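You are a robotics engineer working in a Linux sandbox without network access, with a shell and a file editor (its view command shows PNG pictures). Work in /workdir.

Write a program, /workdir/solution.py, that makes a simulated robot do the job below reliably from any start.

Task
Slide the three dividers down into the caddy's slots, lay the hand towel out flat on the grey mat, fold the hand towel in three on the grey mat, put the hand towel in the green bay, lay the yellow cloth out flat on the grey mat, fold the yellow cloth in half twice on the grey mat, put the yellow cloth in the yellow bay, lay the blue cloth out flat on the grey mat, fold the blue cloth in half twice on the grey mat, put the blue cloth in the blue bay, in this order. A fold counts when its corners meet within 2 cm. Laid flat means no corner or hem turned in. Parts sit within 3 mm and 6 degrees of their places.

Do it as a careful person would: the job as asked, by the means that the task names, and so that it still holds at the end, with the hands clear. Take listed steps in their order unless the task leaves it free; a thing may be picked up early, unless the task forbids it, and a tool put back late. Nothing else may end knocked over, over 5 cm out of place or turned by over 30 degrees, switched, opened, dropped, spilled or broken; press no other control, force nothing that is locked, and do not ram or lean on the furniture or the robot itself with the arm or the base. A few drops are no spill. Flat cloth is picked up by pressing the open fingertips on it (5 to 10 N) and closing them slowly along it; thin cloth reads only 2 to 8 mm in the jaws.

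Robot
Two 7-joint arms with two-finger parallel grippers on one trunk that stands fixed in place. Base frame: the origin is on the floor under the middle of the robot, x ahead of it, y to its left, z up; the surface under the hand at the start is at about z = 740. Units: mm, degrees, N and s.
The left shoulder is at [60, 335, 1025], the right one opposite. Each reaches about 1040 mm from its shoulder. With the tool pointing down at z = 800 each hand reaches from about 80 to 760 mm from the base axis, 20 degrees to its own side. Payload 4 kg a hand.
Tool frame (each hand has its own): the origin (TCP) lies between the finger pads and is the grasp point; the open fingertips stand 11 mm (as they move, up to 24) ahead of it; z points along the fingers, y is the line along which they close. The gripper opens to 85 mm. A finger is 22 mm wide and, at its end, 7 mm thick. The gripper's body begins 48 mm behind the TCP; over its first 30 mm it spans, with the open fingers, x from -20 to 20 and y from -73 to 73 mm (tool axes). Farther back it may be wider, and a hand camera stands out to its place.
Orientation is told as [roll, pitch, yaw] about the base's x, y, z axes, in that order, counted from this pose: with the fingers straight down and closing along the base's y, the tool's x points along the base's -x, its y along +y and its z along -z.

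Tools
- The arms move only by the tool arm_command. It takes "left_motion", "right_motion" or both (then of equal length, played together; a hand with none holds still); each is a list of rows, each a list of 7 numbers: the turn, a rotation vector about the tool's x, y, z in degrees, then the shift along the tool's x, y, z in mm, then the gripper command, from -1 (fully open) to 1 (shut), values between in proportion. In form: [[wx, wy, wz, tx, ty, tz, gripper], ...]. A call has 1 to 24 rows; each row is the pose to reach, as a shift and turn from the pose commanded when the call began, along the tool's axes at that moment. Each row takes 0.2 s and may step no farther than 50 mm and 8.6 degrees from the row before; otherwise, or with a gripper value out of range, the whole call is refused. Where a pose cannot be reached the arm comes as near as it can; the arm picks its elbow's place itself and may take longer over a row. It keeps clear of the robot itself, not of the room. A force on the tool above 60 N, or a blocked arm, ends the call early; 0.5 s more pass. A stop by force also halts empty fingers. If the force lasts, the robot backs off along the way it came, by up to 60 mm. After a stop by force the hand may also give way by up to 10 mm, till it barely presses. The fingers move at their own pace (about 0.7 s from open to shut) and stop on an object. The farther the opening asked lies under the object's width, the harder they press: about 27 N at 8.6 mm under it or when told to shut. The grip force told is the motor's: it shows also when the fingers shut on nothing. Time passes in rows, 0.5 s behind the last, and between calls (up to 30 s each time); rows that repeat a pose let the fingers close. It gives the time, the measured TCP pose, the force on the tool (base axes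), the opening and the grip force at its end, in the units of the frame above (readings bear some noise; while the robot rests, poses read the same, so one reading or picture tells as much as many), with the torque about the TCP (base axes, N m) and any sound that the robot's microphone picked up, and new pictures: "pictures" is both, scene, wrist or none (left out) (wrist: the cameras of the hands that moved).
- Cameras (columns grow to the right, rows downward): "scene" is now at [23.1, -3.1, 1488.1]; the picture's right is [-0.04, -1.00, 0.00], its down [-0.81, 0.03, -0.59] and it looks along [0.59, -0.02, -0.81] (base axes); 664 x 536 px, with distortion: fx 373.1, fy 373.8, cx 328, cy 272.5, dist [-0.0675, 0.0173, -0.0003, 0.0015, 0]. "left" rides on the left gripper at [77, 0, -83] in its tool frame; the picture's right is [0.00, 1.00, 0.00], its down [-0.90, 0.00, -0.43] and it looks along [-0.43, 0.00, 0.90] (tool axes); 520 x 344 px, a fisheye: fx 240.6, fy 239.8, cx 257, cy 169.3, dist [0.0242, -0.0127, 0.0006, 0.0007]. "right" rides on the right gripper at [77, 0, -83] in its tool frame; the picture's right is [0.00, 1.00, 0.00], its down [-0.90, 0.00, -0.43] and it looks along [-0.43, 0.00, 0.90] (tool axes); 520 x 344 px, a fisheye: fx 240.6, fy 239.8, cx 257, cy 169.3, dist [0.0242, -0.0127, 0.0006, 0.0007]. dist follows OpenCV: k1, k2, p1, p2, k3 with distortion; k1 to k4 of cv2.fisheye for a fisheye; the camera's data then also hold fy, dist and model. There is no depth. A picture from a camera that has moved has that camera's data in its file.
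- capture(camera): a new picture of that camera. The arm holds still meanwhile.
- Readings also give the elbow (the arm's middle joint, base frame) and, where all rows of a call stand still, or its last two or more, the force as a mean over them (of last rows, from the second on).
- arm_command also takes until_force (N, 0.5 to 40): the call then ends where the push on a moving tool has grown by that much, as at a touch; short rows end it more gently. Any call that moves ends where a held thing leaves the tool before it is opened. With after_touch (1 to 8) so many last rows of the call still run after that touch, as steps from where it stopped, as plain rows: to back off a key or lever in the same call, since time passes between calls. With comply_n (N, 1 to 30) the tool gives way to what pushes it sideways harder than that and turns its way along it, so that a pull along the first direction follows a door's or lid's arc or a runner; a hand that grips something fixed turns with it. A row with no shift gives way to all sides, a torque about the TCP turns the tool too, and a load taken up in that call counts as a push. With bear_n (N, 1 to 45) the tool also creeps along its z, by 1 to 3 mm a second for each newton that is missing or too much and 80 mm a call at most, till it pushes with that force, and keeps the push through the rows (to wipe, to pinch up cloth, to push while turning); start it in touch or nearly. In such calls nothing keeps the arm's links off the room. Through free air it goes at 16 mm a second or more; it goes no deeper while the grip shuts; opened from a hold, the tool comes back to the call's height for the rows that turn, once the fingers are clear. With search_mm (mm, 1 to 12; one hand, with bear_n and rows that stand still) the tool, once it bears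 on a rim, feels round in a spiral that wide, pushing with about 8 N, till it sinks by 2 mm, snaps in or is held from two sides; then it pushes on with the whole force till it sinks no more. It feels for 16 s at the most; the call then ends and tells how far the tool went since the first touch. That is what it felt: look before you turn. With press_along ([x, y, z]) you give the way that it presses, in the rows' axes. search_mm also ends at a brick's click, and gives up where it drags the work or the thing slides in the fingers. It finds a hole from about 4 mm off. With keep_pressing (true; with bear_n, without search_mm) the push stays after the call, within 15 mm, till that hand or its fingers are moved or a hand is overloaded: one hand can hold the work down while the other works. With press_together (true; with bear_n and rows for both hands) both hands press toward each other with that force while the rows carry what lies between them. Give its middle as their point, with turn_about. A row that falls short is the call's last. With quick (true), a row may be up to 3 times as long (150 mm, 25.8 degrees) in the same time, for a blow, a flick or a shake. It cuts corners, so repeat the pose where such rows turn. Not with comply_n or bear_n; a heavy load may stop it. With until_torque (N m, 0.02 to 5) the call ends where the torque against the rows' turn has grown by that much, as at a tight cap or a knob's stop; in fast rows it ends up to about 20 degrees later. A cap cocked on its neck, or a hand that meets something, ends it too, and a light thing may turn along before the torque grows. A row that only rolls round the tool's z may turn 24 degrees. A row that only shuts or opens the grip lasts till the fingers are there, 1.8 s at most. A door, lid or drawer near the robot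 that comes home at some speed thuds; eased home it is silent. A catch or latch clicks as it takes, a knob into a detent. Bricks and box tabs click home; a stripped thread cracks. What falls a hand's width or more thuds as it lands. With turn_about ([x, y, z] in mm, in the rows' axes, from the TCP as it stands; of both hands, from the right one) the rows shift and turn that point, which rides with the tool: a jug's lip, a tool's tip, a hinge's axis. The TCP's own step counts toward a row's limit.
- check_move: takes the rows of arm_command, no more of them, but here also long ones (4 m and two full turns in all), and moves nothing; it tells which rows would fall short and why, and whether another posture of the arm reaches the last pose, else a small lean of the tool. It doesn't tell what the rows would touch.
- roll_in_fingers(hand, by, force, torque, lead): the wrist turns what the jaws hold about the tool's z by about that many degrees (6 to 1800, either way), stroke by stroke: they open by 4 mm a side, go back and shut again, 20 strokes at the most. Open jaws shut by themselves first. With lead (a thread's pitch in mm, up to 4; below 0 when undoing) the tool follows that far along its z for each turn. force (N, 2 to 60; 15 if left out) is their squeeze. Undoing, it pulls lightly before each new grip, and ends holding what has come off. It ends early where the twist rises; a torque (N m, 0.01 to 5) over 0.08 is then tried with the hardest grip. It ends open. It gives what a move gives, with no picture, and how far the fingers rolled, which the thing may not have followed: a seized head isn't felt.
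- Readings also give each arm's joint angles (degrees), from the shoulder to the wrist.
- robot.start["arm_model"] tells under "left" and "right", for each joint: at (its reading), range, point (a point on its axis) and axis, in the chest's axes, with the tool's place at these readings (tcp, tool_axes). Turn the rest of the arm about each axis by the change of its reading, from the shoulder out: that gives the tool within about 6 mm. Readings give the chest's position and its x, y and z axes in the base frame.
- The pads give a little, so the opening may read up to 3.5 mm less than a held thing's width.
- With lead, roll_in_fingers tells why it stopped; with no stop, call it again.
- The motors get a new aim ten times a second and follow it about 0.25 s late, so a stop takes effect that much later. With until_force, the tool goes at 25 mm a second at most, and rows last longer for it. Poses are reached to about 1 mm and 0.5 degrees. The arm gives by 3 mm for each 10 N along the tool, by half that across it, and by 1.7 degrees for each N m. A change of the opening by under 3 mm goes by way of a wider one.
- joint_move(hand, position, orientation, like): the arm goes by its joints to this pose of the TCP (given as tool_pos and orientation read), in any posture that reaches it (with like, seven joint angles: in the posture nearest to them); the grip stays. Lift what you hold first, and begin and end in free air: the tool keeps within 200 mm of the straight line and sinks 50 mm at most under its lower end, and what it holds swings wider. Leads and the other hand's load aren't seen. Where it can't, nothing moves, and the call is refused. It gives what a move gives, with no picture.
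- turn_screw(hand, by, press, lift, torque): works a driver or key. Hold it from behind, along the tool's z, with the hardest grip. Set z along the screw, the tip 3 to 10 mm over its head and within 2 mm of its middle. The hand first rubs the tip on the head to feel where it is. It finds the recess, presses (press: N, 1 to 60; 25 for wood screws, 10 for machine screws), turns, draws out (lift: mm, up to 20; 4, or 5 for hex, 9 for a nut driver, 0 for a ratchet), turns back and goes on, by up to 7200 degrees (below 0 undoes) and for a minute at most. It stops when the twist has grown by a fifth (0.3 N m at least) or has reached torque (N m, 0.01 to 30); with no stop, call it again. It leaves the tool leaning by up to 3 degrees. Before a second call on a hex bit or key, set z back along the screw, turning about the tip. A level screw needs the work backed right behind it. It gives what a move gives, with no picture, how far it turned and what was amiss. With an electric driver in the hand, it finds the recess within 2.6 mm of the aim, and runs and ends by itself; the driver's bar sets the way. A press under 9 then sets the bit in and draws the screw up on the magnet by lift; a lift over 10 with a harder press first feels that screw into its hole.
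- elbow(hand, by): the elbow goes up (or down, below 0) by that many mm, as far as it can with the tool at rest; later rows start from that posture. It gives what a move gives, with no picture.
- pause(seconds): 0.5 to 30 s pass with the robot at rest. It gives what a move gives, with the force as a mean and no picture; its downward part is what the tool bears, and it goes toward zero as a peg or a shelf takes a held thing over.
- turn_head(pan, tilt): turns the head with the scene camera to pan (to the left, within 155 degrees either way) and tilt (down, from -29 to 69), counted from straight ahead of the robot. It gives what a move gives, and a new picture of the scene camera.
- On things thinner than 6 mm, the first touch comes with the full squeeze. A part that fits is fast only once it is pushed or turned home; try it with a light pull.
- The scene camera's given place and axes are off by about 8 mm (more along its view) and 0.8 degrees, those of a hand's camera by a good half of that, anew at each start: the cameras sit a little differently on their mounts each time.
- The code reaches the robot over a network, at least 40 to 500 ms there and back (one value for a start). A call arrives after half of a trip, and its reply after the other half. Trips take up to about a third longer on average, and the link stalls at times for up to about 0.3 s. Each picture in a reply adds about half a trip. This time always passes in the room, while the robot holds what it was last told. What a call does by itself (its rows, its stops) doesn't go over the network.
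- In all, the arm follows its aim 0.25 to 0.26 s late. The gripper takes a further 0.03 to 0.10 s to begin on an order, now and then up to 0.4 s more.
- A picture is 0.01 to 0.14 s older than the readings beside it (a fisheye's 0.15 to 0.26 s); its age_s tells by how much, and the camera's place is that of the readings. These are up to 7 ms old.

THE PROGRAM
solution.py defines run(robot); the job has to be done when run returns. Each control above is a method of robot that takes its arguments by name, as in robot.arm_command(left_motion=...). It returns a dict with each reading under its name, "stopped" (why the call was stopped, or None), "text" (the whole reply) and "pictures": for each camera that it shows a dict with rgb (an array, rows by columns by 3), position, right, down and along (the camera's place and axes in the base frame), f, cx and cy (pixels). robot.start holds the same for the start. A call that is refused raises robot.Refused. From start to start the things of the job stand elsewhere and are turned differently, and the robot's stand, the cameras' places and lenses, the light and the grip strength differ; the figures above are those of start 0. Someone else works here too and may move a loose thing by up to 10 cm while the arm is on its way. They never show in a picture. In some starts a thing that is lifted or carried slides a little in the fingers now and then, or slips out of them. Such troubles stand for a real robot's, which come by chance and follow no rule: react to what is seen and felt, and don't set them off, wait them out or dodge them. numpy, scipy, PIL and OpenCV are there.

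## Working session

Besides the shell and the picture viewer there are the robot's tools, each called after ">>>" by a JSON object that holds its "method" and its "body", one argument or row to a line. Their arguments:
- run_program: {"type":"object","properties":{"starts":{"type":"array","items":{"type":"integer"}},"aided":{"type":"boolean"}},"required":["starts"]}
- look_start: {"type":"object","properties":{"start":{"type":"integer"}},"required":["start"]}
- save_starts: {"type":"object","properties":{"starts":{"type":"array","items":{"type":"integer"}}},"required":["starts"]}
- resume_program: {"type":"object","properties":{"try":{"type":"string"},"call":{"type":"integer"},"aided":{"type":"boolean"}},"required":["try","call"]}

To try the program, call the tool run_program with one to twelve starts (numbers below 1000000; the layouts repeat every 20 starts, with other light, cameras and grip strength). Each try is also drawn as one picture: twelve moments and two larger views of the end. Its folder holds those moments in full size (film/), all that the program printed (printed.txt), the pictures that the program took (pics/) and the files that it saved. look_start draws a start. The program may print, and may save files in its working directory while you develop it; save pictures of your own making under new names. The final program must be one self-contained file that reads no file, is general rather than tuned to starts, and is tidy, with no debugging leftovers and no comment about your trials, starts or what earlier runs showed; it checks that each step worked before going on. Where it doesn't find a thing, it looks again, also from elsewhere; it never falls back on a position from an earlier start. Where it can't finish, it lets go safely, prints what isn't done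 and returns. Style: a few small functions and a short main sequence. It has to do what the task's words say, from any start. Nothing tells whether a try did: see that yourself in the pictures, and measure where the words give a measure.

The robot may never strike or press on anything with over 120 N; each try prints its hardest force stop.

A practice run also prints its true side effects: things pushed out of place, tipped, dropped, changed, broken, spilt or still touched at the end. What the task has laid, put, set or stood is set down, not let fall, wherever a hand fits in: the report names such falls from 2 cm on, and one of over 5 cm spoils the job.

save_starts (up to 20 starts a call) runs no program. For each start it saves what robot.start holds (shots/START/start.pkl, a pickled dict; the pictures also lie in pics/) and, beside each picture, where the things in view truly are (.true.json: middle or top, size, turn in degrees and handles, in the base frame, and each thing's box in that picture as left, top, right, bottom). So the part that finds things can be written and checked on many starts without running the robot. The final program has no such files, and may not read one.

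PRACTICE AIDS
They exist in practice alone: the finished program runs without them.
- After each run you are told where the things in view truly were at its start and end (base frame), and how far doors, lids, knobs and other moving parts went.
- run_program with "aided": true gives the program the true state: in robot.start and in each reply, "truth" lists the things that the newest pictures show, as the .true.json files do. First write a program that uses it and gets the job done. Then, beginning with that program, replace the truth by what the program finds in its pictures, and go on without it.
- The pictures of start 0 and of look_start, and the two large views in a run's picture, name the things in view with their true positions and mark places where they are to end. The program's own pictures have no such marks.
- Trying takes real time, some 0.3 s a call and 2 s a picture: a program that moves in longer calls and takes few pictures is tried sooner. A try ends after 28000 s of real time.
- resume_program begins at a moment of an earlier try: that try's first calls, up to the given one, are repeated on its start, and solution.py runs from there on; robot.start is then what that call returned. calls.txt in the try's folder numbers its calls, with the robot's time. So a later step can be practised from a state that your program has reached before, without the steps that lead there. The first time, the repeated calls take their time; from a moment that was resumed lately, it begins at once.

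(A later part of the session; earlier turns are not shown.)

>>> {"method": "run_program", "body": {
  "starts": [1000,1001,1002,1003,1004,1005,1006,1007,1013,1015,1017,1018]
}}

```text
start 1000: the program ran to its end; ended at 4778 s after 1928 calls; force stops 1, the hardest at 60 N; side effects: none; picture: runs/025_start1000/film.png
truly, at the start (base frame, mm): divider middle [627.0, 308.0, 759.0], turned -86.0 degrees; divider middle [664.0, 311.0, 759.0], turned -86.0 degrees; divider middle [702.0, 313.0, 759.0], turned -86.0 degrees; hand towel middle [724.0, 56.0, 756.0]; grey mat top [660.0, -40.0, 740.0], turned 90.0 degrees; green bay top [531.0, -165.0, 744.0], turned -90.0 degrees; yellow cloth middle [752.0, -295.0, 760.0]; yellow bay top [366.0, -255.0, 744.0], turned -90.0 degrees; blue cloth middle [697.0, -147.0, 759.0]; blue bay top [366.0, -75.0, 744.0], turned -90.0 degrees; cloth caddy middle [442.0, -165.0, 757.0], turned -90.0 degrees; orange t-shirt middle [635.0, -509.0, 770.0]; orange t-shirt middle [396.0, -517.0, 766.0]; shirt basket middle [520.0, -525.0, 765.0], turned -90.0 degrees; divider holder middle [664.0, 311.0, 748.0], turned -86.0 degrees
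truly, at the end (base frame, mm): divider middle [365.0, -166.0, 759.0], turned 0.0 degrees; divider middle [456.0, -258.0, 759.0], turned -90.0 degrees; divider middle [456.0, -76.0, 759.0], turned -90.0 degrees; hand towel middle [535.0, -166.0, 754.0]; grey mat top [660.0, -40.0, 740.0], turned 90.0 degrees; green bay top [532.0, -166.0, 744.0], turned -90.0 degrees; yellow cloth middle [365.0, -255.0, 749.0]; yellow bay top [366.0, -256.0, 744.0], turned -90.0 degrees; blue cloth middle [370.0, -71.0, 749.0]; blue bay top [366.0, -76.0, 744.0], turned -90.0 degrees; orange t-shirt middle [396.0, -517.0, 766.0]; shirt basket middle [520.0, -525.0, 765.0], turned -90.0 degrees; control knob middle [541.0, 687.0, 752.0], turned -90.0 degrees; cloth caddy middle [442.0, -166.0, 757.0], turned -90.0 degrees; orange t-shirt middle [635.0, -509.0, 770.0]; control knob middle [541.0, 743.0, 752.0], turned -90.0 degrees
n half
2222 s, the yellow cloth: fold again
2266 s, the yellow cloth: unfold
2314 s, the yellow cloth: spread
2352 s, the yellow cloth: spread
2393 s, the yellow cloth: fold in half
2428 s, the yellow cloth: fold again
2472 s, the yellow cloth: unfold
2518 s, the yellow cloth: spread
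2557 s, the yellow cloth: spread
2595 s, the yellow cloth: spread
2629 s, the yellow cloth: spread
2666 s, the yellow cloth: smooth corner
2684 s, the yellow cloth: spread
2724 s, the yellow cloth: fold in half
2757 s, the yellow cloth: fold again
Trying again: the cloth is not in the fingers
2798 s, the yellow cloth: spread
2831 s, the yellow cloth: spread
2876 s, the yellow cloth: spread
2918 s, the yellow cloth: spread
2957 s, the yellow cloth: fold in half
2987 s, the yellow cloth: fold again
3028 s, the yellow cloth: unfold
3075 s, the yellow cloth: spread
3114 s, the yellow cloth: spread
3141 s, the yellow cloth: spread
3191 s, the yellow cloth: spread
3231 s, the yellow cloth: spread
3266 s, the yellow cloth: spread
3299 s, the yellow cloth: spread
3341 s, the yellow cloth: spread
3375 s, the yellow cloth: spread
3412 s, the yellow cloth: spread
3450 s, the yellow cloth: spread
3491 s, the yellow cloth: spread
3527 s, the yellow cloth: fold in half
3557 s, the yellow cloth: unfold
3586 s, the yellow cloth: spread
Trying again: the cloth is not in the fingers
3637 s, the yellow cloth: spread
3678 s, the yellow cloth: spread
3710 s, the yellow cloth: spread
3749 s, the yellow cloth: spread
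3793 s, the yellow cloth: fold in half
3823 s, the yellow cloth: fold again
3868 s, the yellow cloth: unfold
3910 s, the yellow cloth: spread
3938 s, the yellow cloth: spread
3963 s, the yellow cloth: spread
4002 s, the yellow cloth: spread
4042 s, the yellow cloth: spread
4085 s, the yellow cloth: spread
4119 s, the yellow cloth: spread
4151 s, the yellow cloth: fold in half
4184 s, the yellow cloth: fold again
4225 s, the yellow cloth: stow
Done: folding and stowing the yellow cloth
4279 s, the blue cloth: spread
4326 s, the blue cloth: spread
4368 s, the blue cloth: spread
4402 s, the blue cloth: spread
4442 s, the blue cloth: fold in half
4471 s, the blue cloth: fold again
4524 s, the blue cloth: unfold
4571 s, the blue cloth: spread
4607 s, the blue cloth: spread
4643 s, the blue cloth: fold in half
4676 s, the blue cloth: fold again
4726 s, the blue cloth: stow
Done: folding and stowing the blue cloth
Done: the last check of the hand towel
Done: the last check of the yellow cloth

start 1001: the program ran to its end; ended at 1761 s after 688 calls; force stops 0; side effects: none; picture: runs/025_start1001/film.png
truly, at the start (base frame, mm): divider middle [627.0, 328.0, 759.0], turned -86.0 degrees; divider middle [665.0, 331.0, 759.0], turned -86.0 degrees; divider middle [703.0, 333.0, 759.0], turned -86.0 degrees; hand towel middle [724.0, 56.0, 756.0]; grey mat top [660.0, -40.0, 740.0], turned 90.0 degrees; green bay top [531.0, -165.0, 744.0], turned -90.0 degrees; yellow cloth middle [752.0, -295.0, 760.0]; yellow bay top [366.0, -255.0, 744.0], turned -90.0 degrees; blue cloth middle [697.0, -147.0, 759.0]; blue bay top [366.0, -75.0, 744.0], turned -90.0 degrees; cloth caddy middle [442.0, -165.0, 757.0], turned -90.0 degrees; orange t-shirt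 middle [635.0, -509.0, 770.0]; orange t-shirt middle [396.0, -517.0, 766.0]; shirt basket middle [520.0, -525.0, 765.0], turned -90.0 degrees; divider holder middle [665.0, 331.0, 748.0], turned -86.0 degrees
truly, at the end (base frame, mm): divider middle [456.0, -75.0, 759.0], turned -90.0 degrees; divider middle [365.0, -166.0, 759.0], turned 0.0 degrees; divider middle [456.0, -257.0, 759.0], turned -90.0 degrees; hand towel middle [533.0, -165.0, 758.0]; grey mat top [660.0, -40.0, 740.0], turned 90.0 degrees; green bay top [532.0, -166.0, 744.0], turned -90.0 degrees; yellow cloth middle [371.0, -253.0, 749.0]; yellow bay top [366.0, -256.0, 744.0], turned -90.0 degrees; blue cloth middle [364.0, -80.0, 749.0]; blue bay top [366.0, -76.0, 744.0], turned -90.0 degrees; orange t-shirt middle [396.0, -517.0, 766.0]; shirt basket middle [520.0, -525.0, 765.0], turned -90.0 degrees; control knob middle [541.0, 687.0, 752.0], turned -90.0 degrees; cloth caddy middle [442.0, -166.0, 757.0], turned -90.0 degrees; orange t-shirt middle [635.0, -509.0, 770.0]; control knob middle [541.0, 743.0, 752.0], turned -90.0 degrees
Done: fitting divider 1
Done: fitting divider 2
Done: fitting divider 3
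236 s, the hand towel: spread
281 s, the hand towel: spread
323 s, the hand towel: fold in three
363 s, the hand towel: stow
Done: folding and stowing the hand towel
423 s, the yellow cloth: spread
456 s, the yellow cloth: spread
485 s, the yellow cloth: spread
515 s, the yellow cloth: spread
543 s, the yellow cloth: spread
583 s, the yellow cloth: spread
620 s, the yellow cloth: spread
657 s, the yellow cloth: spread
692 s, the yellow cloth: spread
722 s, the yellow cloth: spread
772 s, the yellow cloth: spread
814 s, the yellow cloth: spread
857 s, the yellow cloth: fold in half
885 s, the yellow cloth: fold again
929 s, the yellow cloth: spread
953 s, the yellow cloth: spread
997 s, the yellow cloth: spread
Trying again: the arms are in each other's way
1014 s, the yellow cloth: spread
1056 s, the yellow cloth: spread
1100 s, the yellow cloth: spread
1135 s, the yellow cloth: fold in half
1161 s, the yellow cloth: fold again
1204 s, the yellow cloth: stow
Done: folding and stowing the yellow cloth
1260 s, the blue cloth: spread
1294 s, the blue cloth: spread
1340 s, the blue cloth: spread
1373 s, the blue cloth: fold in half
1409 s, the blue cloth: fold again
1448 s, the blue cloth: spread
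Trying again: a hand was stopped on its way
1463 s, the blue cloth: spread
1490 s, the blue cloth: spread
1530 s, the blue cloth: spread
1559 s, the blue cloth: spread
1601 s, the blue cloth: spread
1634 s, the blue cloth: fold in half
1662 s, the blue cloth: fold again
1699 s, the blue cloth: stow
Done: folding and stowing the blue cloth
Done: the last check of the hand towel
Done: the last check of the yellow cloth

start 1002: the program ran to its end; ended at 1439 s after 486 calls; force stops 0; side effects: none; picture: runs/025_start1002/film.png
truly, at the start (base frame, mm): divider middle [630.0, 373.0, 759.0], turned -91.0 degrees; divider middle [668.0, 372.0, 759.0], turned -91.0 degrees; divider middle [706.0, 372.0, 759.0], turned -91.0 degrees; hand towel middle [724.0, 56.0, 756.0]; grey mat top [660.0, -40.0, 740.0], turned 90.0 degrees; green bay top [532.0, -165.0, 744.0], turned -90.0 degrees; yellow cloth middle [753.0, -295.0, 760.0]; yellow bay top [366.0, -255.0, 744.0], turned -90.0 degrees; blue cloth middle [697.0, -147.0, 759.0]; blue bay top [366.0, -75.0, 744.0], turned -90.0 degrees; control knob middle [541.0, 687.0, 752.0], turned -90.0 degrees; control knob middle [541.0, 743.0, 752.0], turned -90.0 degrees; cloth caddy middle [442.0, -165.0, 757.0], turned -90.0 degrees; fuse middle [595.0, 678.0, 753.0], turned -90.0 degrees; relay middle [607.0, 743.0, 761.0], turned -75.0 degrees; fuse middle [637.0, 678.0, 753.0], turned -90.0 degrees
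truly, at the end (base frame, mm): divider middle [455.0, -74.0, 759.0], turned -90.0 degrees; divider middle [363.0, -166.0, 759.0], turned 0.0 degrees; divider middle [455.0, -258.0, 759.0], turned -90.0 degrees; hand towel middle [532.0, -163.0, 757.0]; grey mat top [660.0, -40.0, 740.0], turned 90.0 degrees; green bay top [531.0, -166.0, 744.0], turned -90.0 degrees; yellow cloth middle [363.0, -255.0, 749.0]; yellow bay top [365.0, -255.0, 744.0], turned -90.0 degrees; blue cloth middle [364.0, -75.0, 749.0]; blue bay top [365.0, -75.0, 744.0], turned -90.0 degrees; orange t-shirt middle [396.0, -517.0, 766.0]; shirt basket middle [520.0, -525.0, 765.0], turned -90.0 degrees; control knob middle [541.0, 687.0, 752.0], turned -90.0 degrees; cloth caddy middle [441.0, -165.0, 757.0], turned -90.0 degrees; orange t-shirt middle [635.0, -509.0, 770.0]; control knob middle [541.0, 743.0, 752.0], turned -90.0 degrees
Done: fitting divider 1
Done: fitting divider 2
Done: fitting divider 3
280 s, the hand towel: spread
330 s, the hand towel: spread
378 s, the hand towel: spread
430 s, the hand towel: spread
478 s, the hand towel: spread
531 s, the hand towel: spread
573 s, the hand towel: spread
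620 s, the hand towel: fold in three
662 s, the hand towel: stow
Done: folding and stowing the hand towel
729 s, the yellow cloth: spread
774 s, the yellow cloth: spread
804 s, the yellow cloth: spread
860 s, the yellow cloth: spread
900 s, the yellow cloth: spread
949 s, the yellow cloth: spread
999 s, the yellow cloth: fold in half
1036 s, the yellow cloth: fold again
1081 s, the yellow cloth: stow
Done: folding and stowing the yellow cloth
1145 s, the blue cloth: spread
1188 s, the blue cloth: spread
1236 s, the blue cloth: spread
1278 s, the blue cloth: fold in half
1316 s, the blue cloth: fold again
1366 s, the blue cloth: stow
Done: folding and stowing the blue cloth
Done: the last check of the hand towel
Done: the last check of the yellow cloth

start 1003: the program ran to its end; ended at 5025 s after 2028 calls; force stops 0; side effects: none; picture: runs/025_start1003/film.png
truly, at the start (base frame, mm): divider middle [582.0, 262.0, 759.0], turned -87.0 degrees; divider middle [620.0, 264.0, 759.0], turned -87.0 degrees; divider middle [658.0, 266.0, 759.0], turned -87.0 degrees; hand towel middle [674.0, 6.0, 756.0]; grey mat top [610.0, -90.0, 740.0], turned 90.0 degrees; green bay top [481.0, -215.0, 744.0], turned -90.0 degrees; yellow cloth middle [702.0, -345.0, 760.0]; yellow bay top [316.0, -305.0, 744.0], turned -90.0 degrees; blue cloth middle [647.0, -197.0, 759.0]; blue bay top [316.0, -125.0, 744.0], turned -90.0 degrees; cloth caddy middle [392.0, -215.0, 757.0], turned -90.0 degrees; divider holder middle [620.0, 264.0, 748.0], turned -87.0 degrees; orange t-shirt middle [585.0, -559.0, 770.0]; shirt basket middle [470.0, -575.0, 765.0], turned -90.0 degrees; orange t-shirt middle [346.0, -567.0, 766.0]
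truly, at the end (base frame, mm): divider middle [315.0, -216.0, 759.0], turned 0.0 degrees; divider middle [406.0, -308.0, 759.0], turned -90.0 degrees; divider middle [406.0, -126.0, 759.0], turned -90.0 degrees; hand towel middle [486.0, -221.0, 756.0]; grey mat top [610.0, -90.0, 740.0], turned 90.0 degrees; green bay top [482.0, -216.0, 744.0], turned -90.0 degrees; yellow cloth middle [317.0, -304.0, 749.0]; yellow bay top [317.0, -306.0, 744.0], turned -90.0 degrees; blue cloth middle [316.0, -123.0, 749.0]; blue bay top [317.0, -126.0, 744.0], turned -90.0 degrees; orange t-shirt middle [346.0, -567.0, 766.0]; control knob middle [491.0, 637.0, 752.0], turned -90.0 degrees; cloth caddy middle [393.0, -216.0, 757.0], turned -90.0 degrees; shirt basket middle [470.0, -575.0, 765.0], turned -90.0 degrees; control knob middle [491.0, 693.0, 752.0], turned -90.0 degrees; fuse middle [545.0, 628.0, 753.0], turned -90.0 degrees
 spread
2162 s, the blue cloth: spread
2200 s, the blue cloth: spread
2241 s, the blue cloth: spread
2275 s, the blue cloth: spread
2315 s, the blue cloth: smooth corner
2336 s, the blue cloth: spread
2371 s, the blue cloth: spread
2407 s, the blue cloth: spread
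2446 s, the blue cloth: spread
2481 s, the blue cloth: spread
2520 s, the blue cloth: spread
2558 s, the blue cloth: spread
2596 s, the blue cloth: smooth corner
2612 s, the blue cloth: fold in half
2646 s, the blue cloth: fold again
2688 s, the blue cloth: unfold
2736 s, the blue cloth: spread
2774 s, the blue cloth: spread
2825 s, the blue cloth: spread
2860 s, the blue cloth: spread
Trying again: the cloth is not in the fingers
2917 s, the blue cloth: spread
2948 s, the blue cloth: spread
2979 s, the blue cloth: spread
3020 s, the blue cloth: spread
3058 s, the blue cloth: spread
3099 s, the blue cloth: spread
3142 s, the blue cloth: spread
3190 s, the blue cloth: spread
3233 s, the blue cloth: spread
3276 s, the blue cloth: spread
3314 s, the blue cloth: fold in half
3344 s, the blue cloth: fold again
3384 s, the blue cloth: unfold
3435 s, the blue cloth: spread
3478 s, the blue cloth: spread
3520 s, the blue cloth: spread
3557 s, the blue cloth: spread
3593 s, the blue cloth: spread
3633 s, the blue cloth: spread
3669 s, the blue cloth: spread
3707 s, the blue cloth: spread
3743 s, the blue cloth: spread
3781 s, the blue cloth: spread
3817 s, the blue cloth: spread
3856 s, the blue cloth: spread
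3893 s, the blue cloth: spread
3930 s, the blue cloth: spread
3967 s, the blue cloth: spread
4009 s, the blue cloth: spread
4044 s, the blue cloth: spread
4085 s, the blue cloth: spread
4126 s, the blue cloth: spread
4164 s, the blue cloth: spread
4204 s, the blue cloth: spread
4244 s, the blue cloth: spread
4279 s, the blue cloth: spread
4322 s, the blue cloth: spread
4356 s, the blue cloth: fold in half
4387 s, the blue cloth: fold again
4435 s, the blue cloth: spread
4466 s, the blue cloth: spread
4513 s, the blue cloth: spread
4557 s, the blue cloth: spread
4603 s, the blue cloth: spread
4636 s, the blue cloth: fold in half
4667 s, the blue cloth: fold again
4706 s, the blue cloth: unfold
4758 s, the blue cloth: spread
4795 s, the blue cloth: spread
4839 s, the blue cloth: spread
4879 s, the blue cloth: fold in half
4912 s, the blue cloth: fold again
4959 s, the blue cloth: stow
Done: folding and stowing the blue cloth
Done: the last check of the hand towel
Done: the last check of the yellow cloth

start 1004: the program ran to its end; ended at 4152 s after 1555 calls; force stops 0; side effects: none; picture: runs/025_start1004/film.png
truly, at the start (base frame, mm): divider middle [628.0, 346.0, 759.0], turned -113.0 degrees; divider middle [663.0, 332.0, 759.0], turned -113.0 degrees; divider middle [698.0, 317.0, 759.0], turned -113.0 degrees; hand towel middle [724.0, 56.0, 756.0]; grey mat top [660.0, -40.0, 740.0], turned 90.0 degrees; green bay top [531.0, -165.0, 744.0], turned -90.0 degrees; yellow cloth middle [752.0, -295.0, 760.0]; yellow bay top [366.0, -255.0, 744.0], turned -90.0 degrees; blue cloth middle [697.0, -147.0, 759.0]; blue bay top [366.0, -75.0, 744.0], turned -90.0 degrees; cloth caddy middle [442.0, -165.0, 757.0], turned -90.0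 degrees; divider holder middle [663.0, 332.0, 748.0], turned -113.0 degrees; orange t-shirt middle [635.0, -509.0, 770.0]; orange t-shirt middle [396.0, -517.0, 766.0]; shirt basket middle [520.0, -525.0, 765.0], turned -90.0 degrees
truly, at the end (base frame, mm): divider middle [456.0, -76.0, 759.0], turned 90.0 degrees; divider middle [364.0, -167.0, 759.0], turned 180.0 degrees; divider middle [456.0, -259.0, 759.0], turned 90.0 degrees; hand towel middle [535.0, -169.0, 757.0]; grey mat top [660.0, -40.0, 740.0], turned 90.0 degrees; green bay top [531.0, -167.0, 744.0], turned -90.0 degrees; yellow cloth middle [370.0, -254.0, 749.0]; yellow bay top [366.0, -257.0, 744.0], turned -90.0 degrees; blue cloth middle [371.0, -78.0, 748.0]; blue bay top [366.0, -77.0, 744.0], turned -90.0 degrees; orange t-shirt middle [396.0, -517.0, 766.0]; shirt basket middle [520.0, -525.0, 765.0], turned -90.0 degrees; control knob middle [541.0, 687.0, 752.0], turned -90.0 degrees; cloth caddy middle [442.0, -167.0, 757.0], turned -90.0 degrees; orange t-shirt middle [635.0, -509.0, 770.0]; control knob middle [541.0, 743.0, 752.0], turned -90.0 degrees
loth: smooth corner
1452 s, the yellow cloth: spread
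1505 s, the yellow cloth: spread
1554 s, the yellow cloth: spread
1600 s, the yellow cloth: smooth corner
1624 s, the yellow cloth: spread
1672 s, the yellow cloth: fold in half
1708 s, the yellow cloth: fold again
1751 s, the yellow cloth: stow
Trying again: not all layers are in the fingers
1810 s, the yellow cloth: unfold
1858 s, the yellow cloth: spread
1899 s, the yellow cloth: spread
1940 s, the yellow cloth: fold in half
1975 s, the yellow cloth: fold again
2018 s, the yellow cloth: stow
2109 s, the yellow cloth: unfold
Trying again: the cloth lies awkwardly
2138 s, the yellow cloth: spread
2177 s, the yellow cloth: spread
2225 s, the yellow cloth: spread
2272 s, the yellow cloth: spread
2317 s, the yellow cloth: spread
2358 s, the yellow cloth: smooth corner
2375 s, the yellow cloth: fold in half
2412 s, the yellow cloth: fold again
2458 s, the yellow cloth: unfold
2511 s, the yellow cloth: spread
2557 s, the yellow cloth: spread
2585 s, the yellow cloth: spread
2616 s, the yellow cloth: spread
2643 s, the yellow cloth: spread
2675 s, the yellow cloth: spread
2702 s, the yellow cloth: spread
2747 s, the yellow cloth: spread
2789 s, the yellow cloth: spread
2834 s, the yellow cloth: spread
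2879 s, the yellow cloth: spread
2926 s, the yellow cloth: fold in half
2959 s, the yellow cloth: fold again
3001 s, the yellow cloth: unfold
3054 s, the yellow cloth: spread
3099 s, the yellow cloth: spread
3137 s, the yellow cloth: spread
3166 s, the yellow cloth: spread
3214 s, the yellow cloth: spread
3257 s, the yellow cloth: spread
3306 s, the yellow cloth: spread
3353 s, the yellow cloth: fold in half
3388 s, the yellow cloth: fold again
3434 s, the yellow cloth: stow
Done: folding and stowing the yellow cloth
3495 s, the blue cloth: spread
3533 s, the blue cloth: spread
3562 s, the blue cloth: spread
3592 s, the blue cloth: spread
3643 s, the blue cloth: smooth corner
3664 s, the blue cloth: spread
3698 s, the blue cloth: spread
3743 s, the blue cloth: spread
3778 s, the blue cloth: spread
3813 s, the blue cloth: spread
3859 s, the blue cloth: spread
3896 s, the blue cloth: spread
3934 s, the blue cloth: smooth corner
3951 s, the blue cloth: spread
3996 s, the blue cloth: smooth corner
4013 s, the blue cloth: fold in half
4049 s, the blue cloth: fold again
4095 s, the blue cloth: stow
Done: folding and stowing the blue cloth
Done: the last check of the hand towel
Done: the last check of the yellow cloth

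start 1005: the program ran to its end; ended at 5463 s after 2007 calls; force stops 0; side effects: none; picture: runs/025_start1005/film.png
truly, at the start (base frame, mm): divider middle [627.0, 351.0, 759.0], turned -90.0 degrees; divider middle [665.0, 350.0, 759.0], turned -90.0 degrees; divider middle [703.0, 350.0, 759.0], turned -90.0 degrees; hand towel middle [724.0, 56.0, 756.0]; grey mat top [660.0, -40.0, 740.0], turned 90.0 degrees; green bay top [531.0, -165.0, 744.0], turned -90.0 degrees; yellow cloth middle [752.0, -295.0, 760.0]; yellow bay top [366.0, -255.0, 744.0], turned -90.0 degrees; blue cloth middle [697.0, -147.0, 759.0]; blue bay top [366.0, -75.0, 744.0], turned -90.0 degrees; cloth caddy middle [442.0, -165.0, 757.0], turned -90.0 degrees; divider holder middle [665.0, 350.0, 748.0], turned -90.0 degrees
truly, at the end (base frame, mm): divider middle [454.0, -75.0, 759.0], turned -90.0 degrees; divider middle [364.0, -166.0, 759.0], turned 0.0 degrees; divider middle [454.0, -258.0, 759.0], turned -90.0 degrees; hand towel middle [537.0, -165.0, 757.0]; grey mat top [660.0, -40.0, 740.0], turned 90.0 degrees; green bay top [530.0, -166.0, 744.0], turned -90.0 degrees; yellow cloth middle [368.0, -256.0, 749.0]; yellow bay top [365.0, -256.0, 744.0], turned -90.0 degrees; blue cloth middle [419.0, 235.0, 743.0]; blue bay top [365.0, -76.0, 744.0], turned -90.0 degrees; orange t-shirt middle [396.0, -517.0, 766.0]; shirt basket middle [520.0, -525.0, 765.0], turned -90.0 degrees; control knob middle [541.0, 687.0, 752.0], turned -90.0 degrees; cloth caddy middle [441.0, -166.0, 757.0], turned -90.0 degrees; orange t-shirt middle [635.0, -509.0, 770.0]; control knob middle [541.0, 743.0, 752.0], turned -90.0 degrees
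h: spread
2756 s, the blue cloth: spread
2788 s, the blue cloth: spread
2817 s, the blue cloth: spread
2857 s, the blue cloth: spread
2907 s, the blue cloth: spread
2940 s, the blue cloth: spread
2986 s, the blue cloth: spread
3020 s, the blue cloth: spread
3065 s, the blue cloth: spread
3112 s, the blue cloth: spread
3159 s, the blue cloth: smooth corner
3176 s, the blue cloth: fold in half
3209 s, the blue cloth: unfold
Trying again: the cloth is not in the fingers
3250 s, the blue cloth: spread
3295 s, the blue cloth: spread
3331 s, the blue cloth: spread
3370 s, the blue cloth: spread
3412 s, the blue cloth: spread
3464 s, the blue cloth: spread
3522 s, the blue cloth: spread
3572 s, the blue cloth: spread
3611 s, the blue cloth: smooth corner
3629 s, the blue cloth: spread
3669 s, the blue cloth: smooth corner
3687 s, the blue cloth: fold in half
3721 s, the blue cloth: unfold
3759 s, the blue cloth: spread
3801 s, the blue cloth: spread
3844 s, the blue cloth: spread
3892 s, the blue cloth: spread
3929 s, the blue cloth: spread
3970 s, the blue cloth: fold in half
4005 s, the blue cloth: unfold
4041 s, the blue cloth: spread
4080 s, the blue cloth: smooth corner
4098 s, the blue cloth: fold in half
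4133 s, the blue cloth: fold again
4176 s, the blue cloth: spread
Trying again: the arms would meet
4208 s, the blue cloth: spread
Trying again: the arms would meet
4244 s, the blue cloth: spread
4279 s, the blue cloth: spread
4308 s, the blue cloth: spread
4353 s, the blue cloth: spread
4395 s, the blue cloth: spread
4430 s, the blue cloth: spread
4457 s, the blue cloth: spread
4507 s, the blue cloth: spread
4549 s, the blue cloth: spread
4594 s, the blue cloth: spread
4631 s, the blue cloth: spread
4669 s, the blue cloth: spread
4709 s, the blue cloth: fold in half
4745 s, the blue cloth: fold again
4793 s, the blue cloth: stow
Trying again: not all layers are in the fingers
4848 s, the blue cloth: unfold
4900 s, the blue cloth: spread
4936 s, the blue cloth: spread
4986 s, the blue cloth: spread
5032 s, the blue cloth: spread
5070 s, the blue cloth: spread
5120 s, the blue cloth: spread
5162 s, the blue cloth: spread
5209 s, the blue cloth: fold in half
5246 s, the blue cloth: unfold
5281 s, the blue cloth: spread
5325 s, the blue cloth: spread
5372 s, the blue cloth: spread
5406 s, the blue cloth: spread
Stopped, as it has taken too long. Not done: folding and stowing the blue cloth; the last check of the hand towel; the last check of the yellow cloth

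start 1006: the program ran to its end; ended at 2161 s after 860 calls; force stops 0; side effects: none; picture: runs/025_start1006/film.png
truly, at the start (base frame, mm): divider middle [630.0, 369.0, 759.0], turned -97.0 degrees; divider middle [668.0, 364.0, 759.0], turned -97.0 degrees; divider middle [706.0, 360.0, 759.0], turned -97.0 degrees; hand towel middle [724.0, 56.0, 756.0]; grey mat top [660.0, -40.0, 740.0], turned 90.0 degrees; green bay top [532.0, -165.0, 744.0], turned -90.0 degrees; yellow cloth middle [753.0, -295.0, 760.0]; yellow bay top [366.0, -255.0, 744.0], turned -90.0 degrees; blue cloth middle [697.0, -147.0, 759.0]; blue bay top [366.0, -75.0, 744.0], turned -90.0 degrees; cloth caddy middle [442.0, -165.0, 757.0], turned -90.0 degrees; divider holder middle [668.0, 364.0, 748.0], turned -97.0 degrees; orange t-shirt middle [396.0, -517.0, 766.0]; shirt basket middle [520.0, -525.0, 765.0], turned -90.0 degrees; orange t-shirt middle [635.0, -509.0, 770.0]
truly, at the end (base frame, mm): divider middle [366.0, -165.0, 759.0], turned 0.0 degrees; divider middle [458.0, -257.0, 759.0], turned -90.0 degrees; divider middle [457.0, -74.0, 759.0], turned -90.0 degrees; hand towel middle [533.0, -168.0, 754.0]; grey mat top [660.0, -40.0, 740.0], turned 90.0 degrees; green bay top [534.0, -165.0, 744.0], turned -90.0 degrees; yellow cloth middle [369.0, -252.0, 750.0]; yellow bay top [368.0, -255.0, 744.0], turned -90.0 degrees; blue cloth middle [369.0, -73.0, 749.0]; blue bay top [368.0, -75.0, 744.0], turned -90.0 degrees; orange t-shirt middle [396.0, -517.0, 766.0]; shirt basket middle [520.0, -525.0, 765.0], turned -90.0 degrees; control knob middle [541.0, 687.0, 752.0], turned -90.0 degrees; cloth caddy middle [444.0, -165.0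, 757.0], turned -90.0 degrees; orange t-shirt middle [635.0, -509.0, 770.0]; control knob middle [541.0, 743.0, 752.0], turned -90.0 degrees
Done: fitting divider 1
Done: fitting divider 2
Done: fitting divider 3
232 s, the hand towel: spread
274 s, the hand towel: spread
314 s, the hand towel: spread
338 s, the hand towel: spread
379 s, the hand towel: spread
412 s, the hand towel: fold in three
446 s, the hand towel: stow
Done: folding and stowing the hand towel
517 s, the yellow cloth: spread
548 s, the yellow cloth: spread
576 s, the yellow cloth: spread
613 s, the yellow cloth: spread
652 s, the yellow cloth: smooth corner
668 s, the yellow cloth: spread
711 s, the yellow cloth: fold in half
743 s, the yellow cloth: fold again
779 s, the yellow cloth: stow
Done: folding and stowing the yellow cloth
832 s, the blue cloth: spread
869 s, the blue cloth: spread
910 s, the blue cloth: spread
947 s, the blue cloth: spread
990 s, the blue cloth: fold in half
1016 s, the blue cloth: fold again
1058 s, the blue cloth: unfold
1108 s, the blue cloth: spread
1156 s, the blue cloth: spread
1194 s, the blue cloth: spread
1223 s, the blue cloth: spread
1252 s, the blue cloth: spread
1284 s, the blue cloth: spread
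1307 s, the blue cloth: spread
1332 s, the blue cloth: spread
1361 s, the blue cloth: spread
1402 s, the blue cloth: fold in half
1434 s, the blue cloth: fold again
1474 s, the blue cloth: unfold
1521 s, the blue cloth: spread
Trying again: the arms are in each other's way
1547 s, the blue cloth: spread
1584 s, the blue cloth: spread
1627 s, the blue cloth: spread
1666 s, the blue cloth: fold in half
1697 s, the blue cloth: fold again
1740 s, the blue cloth: unfold
1775 s, the blue cloth: spread
1817 s, the blue cloth: spread
1845 s, the blue cloth: spread
1886 s, the blue cloth: spread
Trying again: the cloth is not in the fingers
1950 s, the blue cloth: spread
1995 s, the blue cloth: spread
2028 s, the blue cloth: fold in half
2058 s, the blue cloth: fold again
2102 s, the blue cloth: stow
Done: folding and stowing the blue cloth
Done: the last check of the hand towel
Done: the last check of the yellow cloth

start 1007: the program ran to its end; ended at 2536 s after 1027 calls; force stops 0; side effects: none; picture: runs/025_start1007/film.png
truly, at the start (base frame, mm): divider middle [628.0, 360.0, 759.0], turned -100.0 degrees; divider middle [665.0, 353.0, 759.0], turned -100.0 degrees; divider middle [703.0, 347.0, 759.0], turned -100.0 degrees; hand towel middle [724.0, 56.0, 756.0]; grey mat top [660.0, -40.0, 740.0], turned 90.0 degrees; green bay top [531.0, -165.0, 744.0], turned -90.0 degrees; yellow cloth middle [752.0, -295.0, 760.0]; yellow bay top [366.0, -255.0, 744.0], turned -90.0 degrees; blue cloth middle [697.0, -147.0, 759.0]; blue bay top [366.0, -75.0, 744.0], turned -90.0 degrees; cloth caddy middle [442.0, -165.0, 757.0], turned -90.0 degrees; divider holder middle [665.0, 353.0, 748.0], turned -100.0 degrees; orange t-shirt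 middle [635.0, -509.0, 770.0]; orange t-shirt middle [396.0, -517.0, 766.0]; shirt basket middle [520.0, -525.0, 765.0], turned -90.0 degrees
truly, at the end (base frame, mm): divider middle [364.0, -165.0, 759.0], turned 0.0 degrees; divider middle [456.0, -257.0, 759.0], turned -90.0 degrees; divider middle [456.0, -74.0, 759.0], turned -90.0 degrees; hand towel middle [534.0, -166.0, 758.0]; grey mat top [660.0, -40.0, 740.0], turned 90.0 degrees; green bay top [531.0, -165.0, 744.0], turned -90.0 degrees; yellow cloth middle [372.0, -255.0, 750.0]; yellow bay top [366.0, -255.0, 744.0], turned -90.0 degrees; blue cloth middle [374.0, -74.0, 750.0]; blue bay top [366.0, -75.0, 744.0], turned -90.0 degrees; orange t-shirt middle [396.0, -517.0, 766.0]; shirt basket middle [520.0, -525.0, 765.0], turned -90.0 degrees; control knob middle [541.0, 687.0, 752.0], turned -90.0 degrees; cloth caddy middle [442.0, -165.0, 757.0], turned -90.0 degrees; orange t-shirt middle [635.0, -509.0, 770.0]; control knob middle [541.0, 743.0, 752.0], turned -90.0 degrees
Done: fitting divider 1
Done: fitting divider 2
Done: fitting divider 3
232 s, the hand towel: spread
275 s, the hand towel: spread
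311 s, the hand towel: spread
356 s, the hand towel: spread
395 s, the hand towel: spread
444 s, the hand towel: fold in three
481 s, the hand towel: stow
Done: folding and stowing the hand towel
546 s, the yellow cloth: spread
577 s, the yellow cloth: spread
604 s, the yellow cloth: spread
642 s, the yellow cloth: spread
688 s, the yellow cloth: spread
721 s, the yellow cloth: fold in half
753 s, the yellow cloth: fold again
794 s, the yellow cloth: unfold
834 s, the yellow cloth: spread
871 s, the yellow cloth: spread
896 s, the yellow cloth: spread
933 s, the yellow cloth: spread
974 s, the yellow cloth: fold in half
1003 s, the yellow cloth: fold again
1048 s, the yellow cloth: stow
Trying again: not all layers are in the fingers
1086 s, the yellow cloth: stow
Trying again: not all layers are in the fingers
1129 s, the yellow cloth: unfold
1176 s, the yellow cloth: spread
1217 s, the yellow cloth: spread
1243 s, the yellow cloth: spread
1290 s, the yellow cloth: spread
1326 s, the yellow cloth: spread
1369 s, the yellow cloth: spread
1411 s, the yellow cloth: spread
1454 s, the yellow cloth: spread
1497 s, the yellow cloth: spread
1540 s, the yellow cloth: fold in half
1572 s, the yellow cloth: fold again
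1612 s, the yellow cloth: unfold
1662 s, the yellow cloth: spread
1696 s, the yellow cloth: spread
1736 s, the yellow cloth: spread
1776 s, the yellow cloth: fold in half
1807 s, the yellow cloth: fold again
1850 s, the yellow cloth: unfold
1900 s, the yellow cloth: spread
Trying again: the arms are in each other's way
1925 s, the yellow cloth: spread
Trying again: the arms are in each other's way
1939 s, the yellow cloth: spread
1970 s, the yellow cloth: spread
2009 s, the yellow cloth: fold in half
2040 s, the yellow cloth: fold again
2082 s, the yellow cloth: stow
Done: folding and stowing the yellow cloth
2139 s, the blue cloth: spread
2171 s, the blue cloth: spread
2198 s, the blue cloth: spread
2224 s, the blue cloth: spread
2250 s, the blue cloth: spread
2292 s, the blue cloth: spread
2336 s, the blue cloth: spread
2379 s, the blue cloth: spread
2418 s, the blue cloth: fold in half
2451 s, the blue cloth: fold again
2488 s, the blue cloth: stow
Done: folding and stowing the blue cloth
Done: the last check of the hand towel
Done: the last check of the yellow cloth

start 1013: the program ran to its end; ended at 3092 s after 1157 calls; force stops 0; side effects: none; picture: runs/025_start1013/film.png
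truly, at the start (base frame, mm): divider middle [635.0, 330.0, 759.0], turned -85.0 degrees; divider middle [673.0, 334.0, 759.0], turned -85.0 degrees; divider middle [711.0, 337.0, 759.0], turned -85.0 degrees; hand towel middle [724.0, 56.0, 756.0]; grey mat top [660.0, -40.0, 740.0], turned 90.0 degrees; green bay top [532.0, -165.0, 744.0], turned -90.0 degrees; yellow cloth middle [753.0, -295.0, 760.0]; yellow bay top [366.0, -255.0, 744.0], turned -90.0 degrees; blue cloth middle [697.0, -147.0, 759.0]; blue bay top [366.0, -75.0, 744.0], turned -90.0 degrees; cloth caddy middle [442.0, -165.0, 757.0], turned -90.0 degrees; control knob middle [541.0, 687.0, 752.0], turned -90.0 degrees; control knob middle [541.0, 743.0, 752.0], turned -90.0 degrees; fuse middle [595.0, 678.0, 753.0], turned -90.0 degrees; relay middle [607.0, 743.0, 761.0], turned -75.0 degrees; fuse middle [637.0, 678.0, 753.0], turned -90.0 degrees
truly, at the end (base frame, mm): divider middle [457.0, -74.0, 759.0], turned -90.0 degrees; divider middle [365.0, -165.0, 759.0], turned 0.0 degrees; divider middle [456.0, -257.0, 759.0], turned -90.0 degrees; hand towel middle [538.0, -162.0, 755.0]; grey mat top [660.0, -40.0, 740.0], turned 90.0 degrees; green bay top [532.0, -165.0, 744.0], turned -90.0 degrees; yellow cloth middle [377.0, -255.0, 748.0]; yellow bay top [367.0, -255.0, 744.0], turned -90.0 degrees; blue cloth middle [371.0, -74.0, 749.0]; blue bay top [367.0, -75.0, 744.0], turned -90.0 degrees; orange t-shirt middle [396.0, -517.0, 766.0]; shirt basket middle [520.0, -525.0, 765.0], turned -90.0 degrees; control knob middle [541.0, 687.0, 752.0], turned -90.0 degrees; cloth caddy middle [443.0, -165.0, 757.0], turned -90.0 degrees; orange t-shirt middle [635.0, -509.0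, 770.0]; control knob middle [541.0, 743.0, 752.0], turned -90.0 degrees
 s, the yellow cloth: spread
554 s, the yellow cloth: spread
599 s, the yellow cloth: spread
629 s, the yellow cloth: spread
658 s, the yellow cloth: spread
688 s, the yellow cloth: spread
727 s, the yellow cloth: fold in half
763 s, the yellow cloth: fold again
813 s, the yellow cloth: stow
Trying again: not all layers are in the fingers
848 s, the yellow cloth: unfold
904 s, the yellow cloth: spread
944 s, the yellow cloth: spread
991 s, the yellow cloth: spread
1029 s, the yellow cloth: spread
Trying again: the cloth is not in the fingers
1062 s, the yellow cloth: spread
1101 s, the yellow cloth: spread
1147 s, the yellow cloth: fold in half
1183 s, the yellow cloth: fold again
1228 s, the yellow cloth: unfold
1278 s, the yellow cloth: spread
1316 s, the yellow cloth: spread
1356 s, the yellow cloth: spread
1404 s, the yellow cloth: spread
1452 s, the yellow cloth: spread
Trying again: the cloth is not in the fingers
1481 s, the yellow cloth: spread
1528 s, the yellow cloth: spread
1574 s, the yellow cloth: smooth corner
1590 s, the yellow cloth: fold in half
1624 s, the yellow cloth: fold again
1673 s, the yellow cloth: stow
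1754 s, the yellow cloth: unfold
Trying again: the cloth lies awkwardly
1772 s, the yellow cloth: unfold
Trying again: the cloth lies awkwardly
1791 s, the yellow cloth: spread
1828 s, the yellow cloth: spread
1860 s, the yellow cloth: spread
1905 s, the yellow cloth: spread
1946 s, the yellow cloth: spread
2003 s, the yellow cloth: spread
2046 s, the yellow cloth: spread
2085 s, the yellow cloth: spread
2129 s, the yellow cloth: spread
2170 s, the yellow cloth: fold in half
2202 s, the yellow cloth: fold again
2247 s, the yellow cloth: stow
Done: folding and stowing the yellow cloth
2314 s, the blue cloth: spread
2354 s, the blue cloth: spread
2381 s, the blue cloth: spread
2439 s, the blue cloth: spread
2472 s, the blue cloth: spread
2520 s, the blue cloth: spread
Trying again: the arms would meet
2548 s, the blue cloth: spread
2583 s, the blue cloth: spread
2627 s, the blue cloth: fold in half
2662 s, the blue cloth: fold again
2710 s, the blue cloth: spread
2737 s, the blue cloth: spread
2766 s, the blue cloth: spread
2810 s, the blue cloth: spread
2854 s, the blue cloth: spread
2900 s, the blue cloth: spread
2933 s, the blue cloth: fold in half
2965 s, the blue cloth: fold again
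3015 s, the blue cloth: stow
Done: folding and stowing the blue cloth
Done: the last check of the hand towel
Done: the last check of the yellow cloth

start 1015: the program ran to its end; ended at 5367 s after 2252 calls; force stops 0; side effects: none; picture: runs/025_start1015/film.png
truly, at the start (base frame, mm): divider middle [636.0, 349.0, 759.0], turned -64.0 degrees; divider middle [670.0, 366.0, 759.0], turned -64.0 degrees; divider middle [704.0, 382.0, 759.0], turned -64.0 degrees; hand towel middle [724.0, 56.0, 756.0]; grey mat top [660.0, -40.0, 740.0], turned 90.0 degrees; green bay top [531.0, -165.0, 744.0], turned -90.0 degrees; yellow cloth middle [752.0, -295.0, 760.0]; yellow bay top [366.0, -255.0, 744.0], turned -90.0 degrees; blue cloth middle [697.0, -147.0, 759.0]; blue bay top [366.0, -75.0, 744.0], turned -90.0 degrees; cloth caddy middle [442.0, -165.0, 757.0], turned -90.0 degrees; orange t-shirt middle [635.0, -509.0, 770.0]; orange t-shirt middle [396.0, -517.0, 766.0]; shirt basket middle [520.0, -525.0, 765.0], turned -90.0 degrees; divider holder middle [670.0, 366.0, 748.0], turned -64.0 degrees
truly, at the end (base frame, mm): divider middle [456.0, -75.0, 759.0], turned -90.0 degrees; divider middle [365.0, -165.0, 759.0], turned 0.0 degrees; divider middle [457.0, -257.0, 759.0], turned -90.0 degrees; hand towel middle [532.0, -165.0, 754.0]; grey mat top [660.0, -40.0, 740.0], turned 90.0 degrees; green bay top [533.0, -165.0, 744.0], turned -90.0 degrees; yellow cloth middle [370.0, -250.0, 755.0]; yellow bay top [367.0, -255.0, 744.0], turned -90.0 degrees; blue cloth middle [453.0, 207.0, 749.0]; blue bay top [367.0, -75.0, 744.0], turned -90.0 degrees; orange t-shirt middle [396.0, -517.0, 766.0]; shirt basket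 middle [520.0, -525.0, 765.0], turned -90.0 degrees; control knob middle [541.0, 687.0, 752.0], turned -90.0 degrees; cloth caddy middle [443.0, -165.0, 757.0], turned -90.0 degrees; orange t-shirt middle [635.0, -509.0, 770.0]; control knob middle [541.0, 743.0, 752.0], turned -90.0 degrees
863 s, the yellow cloth: spread
2899 s, the yellow cloth: spread
2936 s, the yellow cloth: spread
2971 s, the yellow cloth: spread
3006 s, the yellow cloth: spread
3041 s, the yellow cloth: spread
3078 s, the yellow cloth: spread
3115 s, the yellow cloth: spread
3150 s, the yellow cloth: spread
3187 s, the yellow cloth: spread
3221 s, the yellow cloth: spread
3256 s, the yellow cloth: spread
3293 s, the yellow cloth: spread
3328 s, the yellow cloth: spread
3364 s, the yellow cloth: spread
3399 s, the yellow cloth: spread
3433 s, the yellow cloth: fold in half
3466 s, the yellow cloth: fold again
3511 s, the yellow cloth: unfold
3560 s, the yellow cloth: spread
3601 s, the yellow cloth: spread
3639 s, the yellow cloth: fold in half
3671 s, the yellow cloth: fold again
3708 s, the yellow cloth: unfold
3756 s, the yellow cloth: spread
3798 s, the yellow cloth: spread
3836 s, the yellow cloth: fold in half
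3867 s, the yellow cloth: fold again
Trying again: the cloth is not in the fingers
3908 s, the yellow cloth: spread
3942 s, the yellow cloth: spread
3976 s, the yellow cloth: spread
4019 s, the yellow cloth: spread
4058 s, the yellow cloth: spread
4100 s, the yellow cloth: spread
4134 s, the yellow cloth: spread
4169 s, the yellow cloth: spread
4206 s, the yellow cloth: spread
4241 s, the yellow cloth: spread
4276 s, the yellow cloth: spread
4315 s, the yellow cloth: spread
4348 s, the yellow cloth: spread
4384 s, the yellow cloth: spread
4420 s, the yellow cloth: spread
4458 s, the yellow cloth: spread
4490 s, the yellow cloth: spread
4529 s, the yellow cloth: spread
4564 s, the yellow cloth: smooth corner
4584 s, the yellow cloth: spread
4623 s, the yellow cloth: fold in half
4655 s, the yellow cloth: fold again
4697 s, the yellow cloth: unfold
4744 s, the yellow cloth: spread
4777 s, the yellow cloth: spread
4801 s, the yellow cloth: spread
4830 s, the yellow cloth: spread
4871 s, the yellow cloth: spread
4907 s, the yellow cloth: spread
4946 s, the yellow cloth: fold in half
4977 s, the yellow cloth: fold again
5020 s, the yellow cloth: stow
Done: folding and stowing the yellow cloth
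5075 s, the blue cloth: spread
5122 s, the blue cloth: spread
5145 s, the blue cloth: spread
5188 s, the blue cloth: spread
5220 s, the blue cloth: fold in half
5252 s, the blue cloth: fold again
5305 s, the blue cloth: unfold
Stopped, as it has taken too long. Not done: folding and stowing the blue cloth; the last check of the hand towel; the last check of the yellow cloth

start 1017: the program ran to its end; ended at 4506 s after 1843 calls; force stops 0; side effects: none; picture: runs/025_start1017/film.png
truly, at the start (base frame, mm): divider middle [633.0, 316.0, 759.0], turned -81.0 degrees; divider middle [671.0, 322.0, 759.0], turned -81.0 degrees; divider middle [708.0, 328.0, 759.0], turned -81.0 degrees; hand towel middle [724.0, 56.0, 756.0]; grey mat top [660.0, -40.0, 740.0], turned 90.0 degrees; green bay top [531.0, -165.0, 744.0], turned -90.0 degrees; yellow cloth middle [752.0, -295.0, 760.0]; yellow bay top [366.0, -255.0, 744.0], turned -90.0 degrees; blue cloth middle [697.0, -147.0, 759.0]; blue bay top [366.0, -75.0, 744.0], turned -90.0 degrees; cloth caddy middle [442.0, -165.0, 757.0], turned -90.0 degrees; orange t-shirt middle [396.0, -517.0, 766.0]; shirt basket middle [520.0, -525.0, 765.0], turned -90.0 degrees; orange t-shirt middle [635.0, -509.0, 770.0]
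truly, at the end (base frame, mm): divider middle [457.0, -74.0, 759.0], turned -90.0 degrees; divider middle [365.0, -165.0, 759.0], turned 0.0 degrees; divider middle [457.0, -255.0, 759.0], turned -90.0 degrees; hand towel middle [535.0, -167.0, 755.0]; grey mat top [660.0, -40.0, 740.0], turned 90.0 degrees; green bay top [533.0, -165.0, 744.0], turned -90.0 degrees; yellow cloth middle [367.0, -255.0, 750.0]; yellow bay top [367.0, -255.0, 744.0], turned -90.0 degrees; blue cloth middle [370.0, -71.0, 749.0]; blue bay top [367.0, -75.0, 744.0], turned -90.0 degrees; orange t-shirt middle [396.0, -517.0, 766.0]; shirt basket middle [520.0, -525.0, 765.0], turned -90.0 degrees; control knob middle [541.0, 687.0, 752.0], turned -90.0 degrees; cloth caddy middle [443.0, -165.0, 757.0], turned -90.0 degrees; orange t-shirt middle [635.0, -509.0, 770.0]; control knob middle [541.0, 743.0, 752.0], turned -90.0 degrees
llow cloth: unfold
2048 s, the yellow cloth: spread
2094 s, the yellow cloth: spread
2129 s, the yellow cloth: spread
2171 s, the yellow cloth: spread
2212 s, the yellow cloth: spread
2251 s, the yellow cloth: spread
Trying again: the cloth is not in the fingers
2276 s, the yellow cloth: spread
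2318 s, the yellow cloth: fold in half
2348 s, the yellow cloth: fold again
2389 s, the yellow cloth: spread
2417 s, the yellow cloth: spread
2442 s, the yellow cloth: spread
2482 s, the yellow cloth: spread
2531 s, the yellow cloth: spread
2569 s, the yellow cloth: spread
2602 s, the yellow cloth: spread
2642 s, the yellow cloth: spread
2670 s, the yellow cloth: spread
2693 s, the yellow cloth: spread
2717 s, the yellow cloth: spread
2760 s, the yellow cloth: spread
2794 s, the yellow cloth: spread
2833 s, the yellow cloth: spread
2873 s, the yellow cloth: spread
2916 s, the yellow cloth: spread
2961 s, the yellow cloth: spread
3008 s, the yellow cloth: spread
3050 s, the yellow cloth: spread
3093 s, the yellow cloth: spread
3133 s, the yellow cloth: spread
3177 s, the yellow cloth: spread
3222 s, the yellow cloth: spread
3256 s, the yellow cloth: spread
3296 s, the yellow cloth: smooth corner
3312 s, the yellow cloth: spread
3351 s, the yellow cloth: spread
3399 s, the yellow cloth: spread
3439 s, the yellow cloth: fold in half
3470 s, the yellow cloth: fold again
3519 s, the yellow cloth: unfold
3564 s, the yellow cloth: spread
3611 s, the yellow cloth: spread
3651 s, the yellow cloth: smooth corner
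3665 s, the yellow cloth: spread
3706 s, the yellow cloth: spread
3750 s, the yellow cloth: spread
3790 s, the yellow cloth: fold in half
3816 s, the yellow cloth: fold again
3857 s, the yellow cloth: stow
Done: folding and stowing the yellow cloth
3905 s, the blue cloth: spread
3941 s, the blue cloth: spread
3978 s, the blue cloth: spread
4011 s, the blue cloth: spread
4048 s, the blue cloth: spread
4082 s, the blue cloth: spread
Trying again: the cloth is not in the fingers
4106 s, the blue cloth: spread
4138 s, the blue cloth: spread
4182 s, the blue cloth: spread
4206 s, the blue cloth: spread
4232 s, the blue cloth: spread
4264 s, the blue cloth: spread
4289 s, the blue cloth: spread
4320 s, the blue cloth: spread
4348 s, the blue cloth: spread
4381 s, the blue cloth: fold in half
4413 s, the blue cloth: fold again
4458 s, the blue cloth: stow
Done: folding and stowing the blue cloth
Done: the last check of the hand towel
Done: the last check of the yellow cloth

start 1018: the program ran to its end; ended at 4891 s after 1936 calls; force stops 0; side effects: none; picture: runs/025_start1018/film.png
truly, at the start (base frame, mm): divider middle [639.0, 343.0, 759.0], turned -115.0 degrees; divider middle [673.0, 327.0, 759.0], turned -115.0 degrees; divider middle [708.0, 311.0, 759.0], turned -115.0 degrees; hand towel middle [724.0, 56.0, 756.0]; grey mat top [660.0, -40.0, 740.0], turned 90.0 degrees; green bay top [531.0, -165.0, 744.0], turned -90.0 degrees; yellow cloth middle [752.0, -295.0, 760.0]; yellow bay top [366.0, -255.0, 744.0], turned -90.0 degrees; blue cloth middle [697.0, -147.0, 759.0]; blue bay top [366.0, -75.0, 744.0], turned -90.0 degrees; cloth caddy middle [442.0, -165.0, 757.0], turned -90.0 degrees; orange t-shirt middle [396.0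, -517.0, 766.0]; orange t-shirt middle [635.0, -509.0, 770.0]; shirt basket middle [520.0, -525.0, 765.0], turned -90.0 degrees; control knob middle [541.0, 687.0, 752.0], turned -90.0 degrees; control knob middle [541.0, 743.0, 752.0], turned -90.0 degrees
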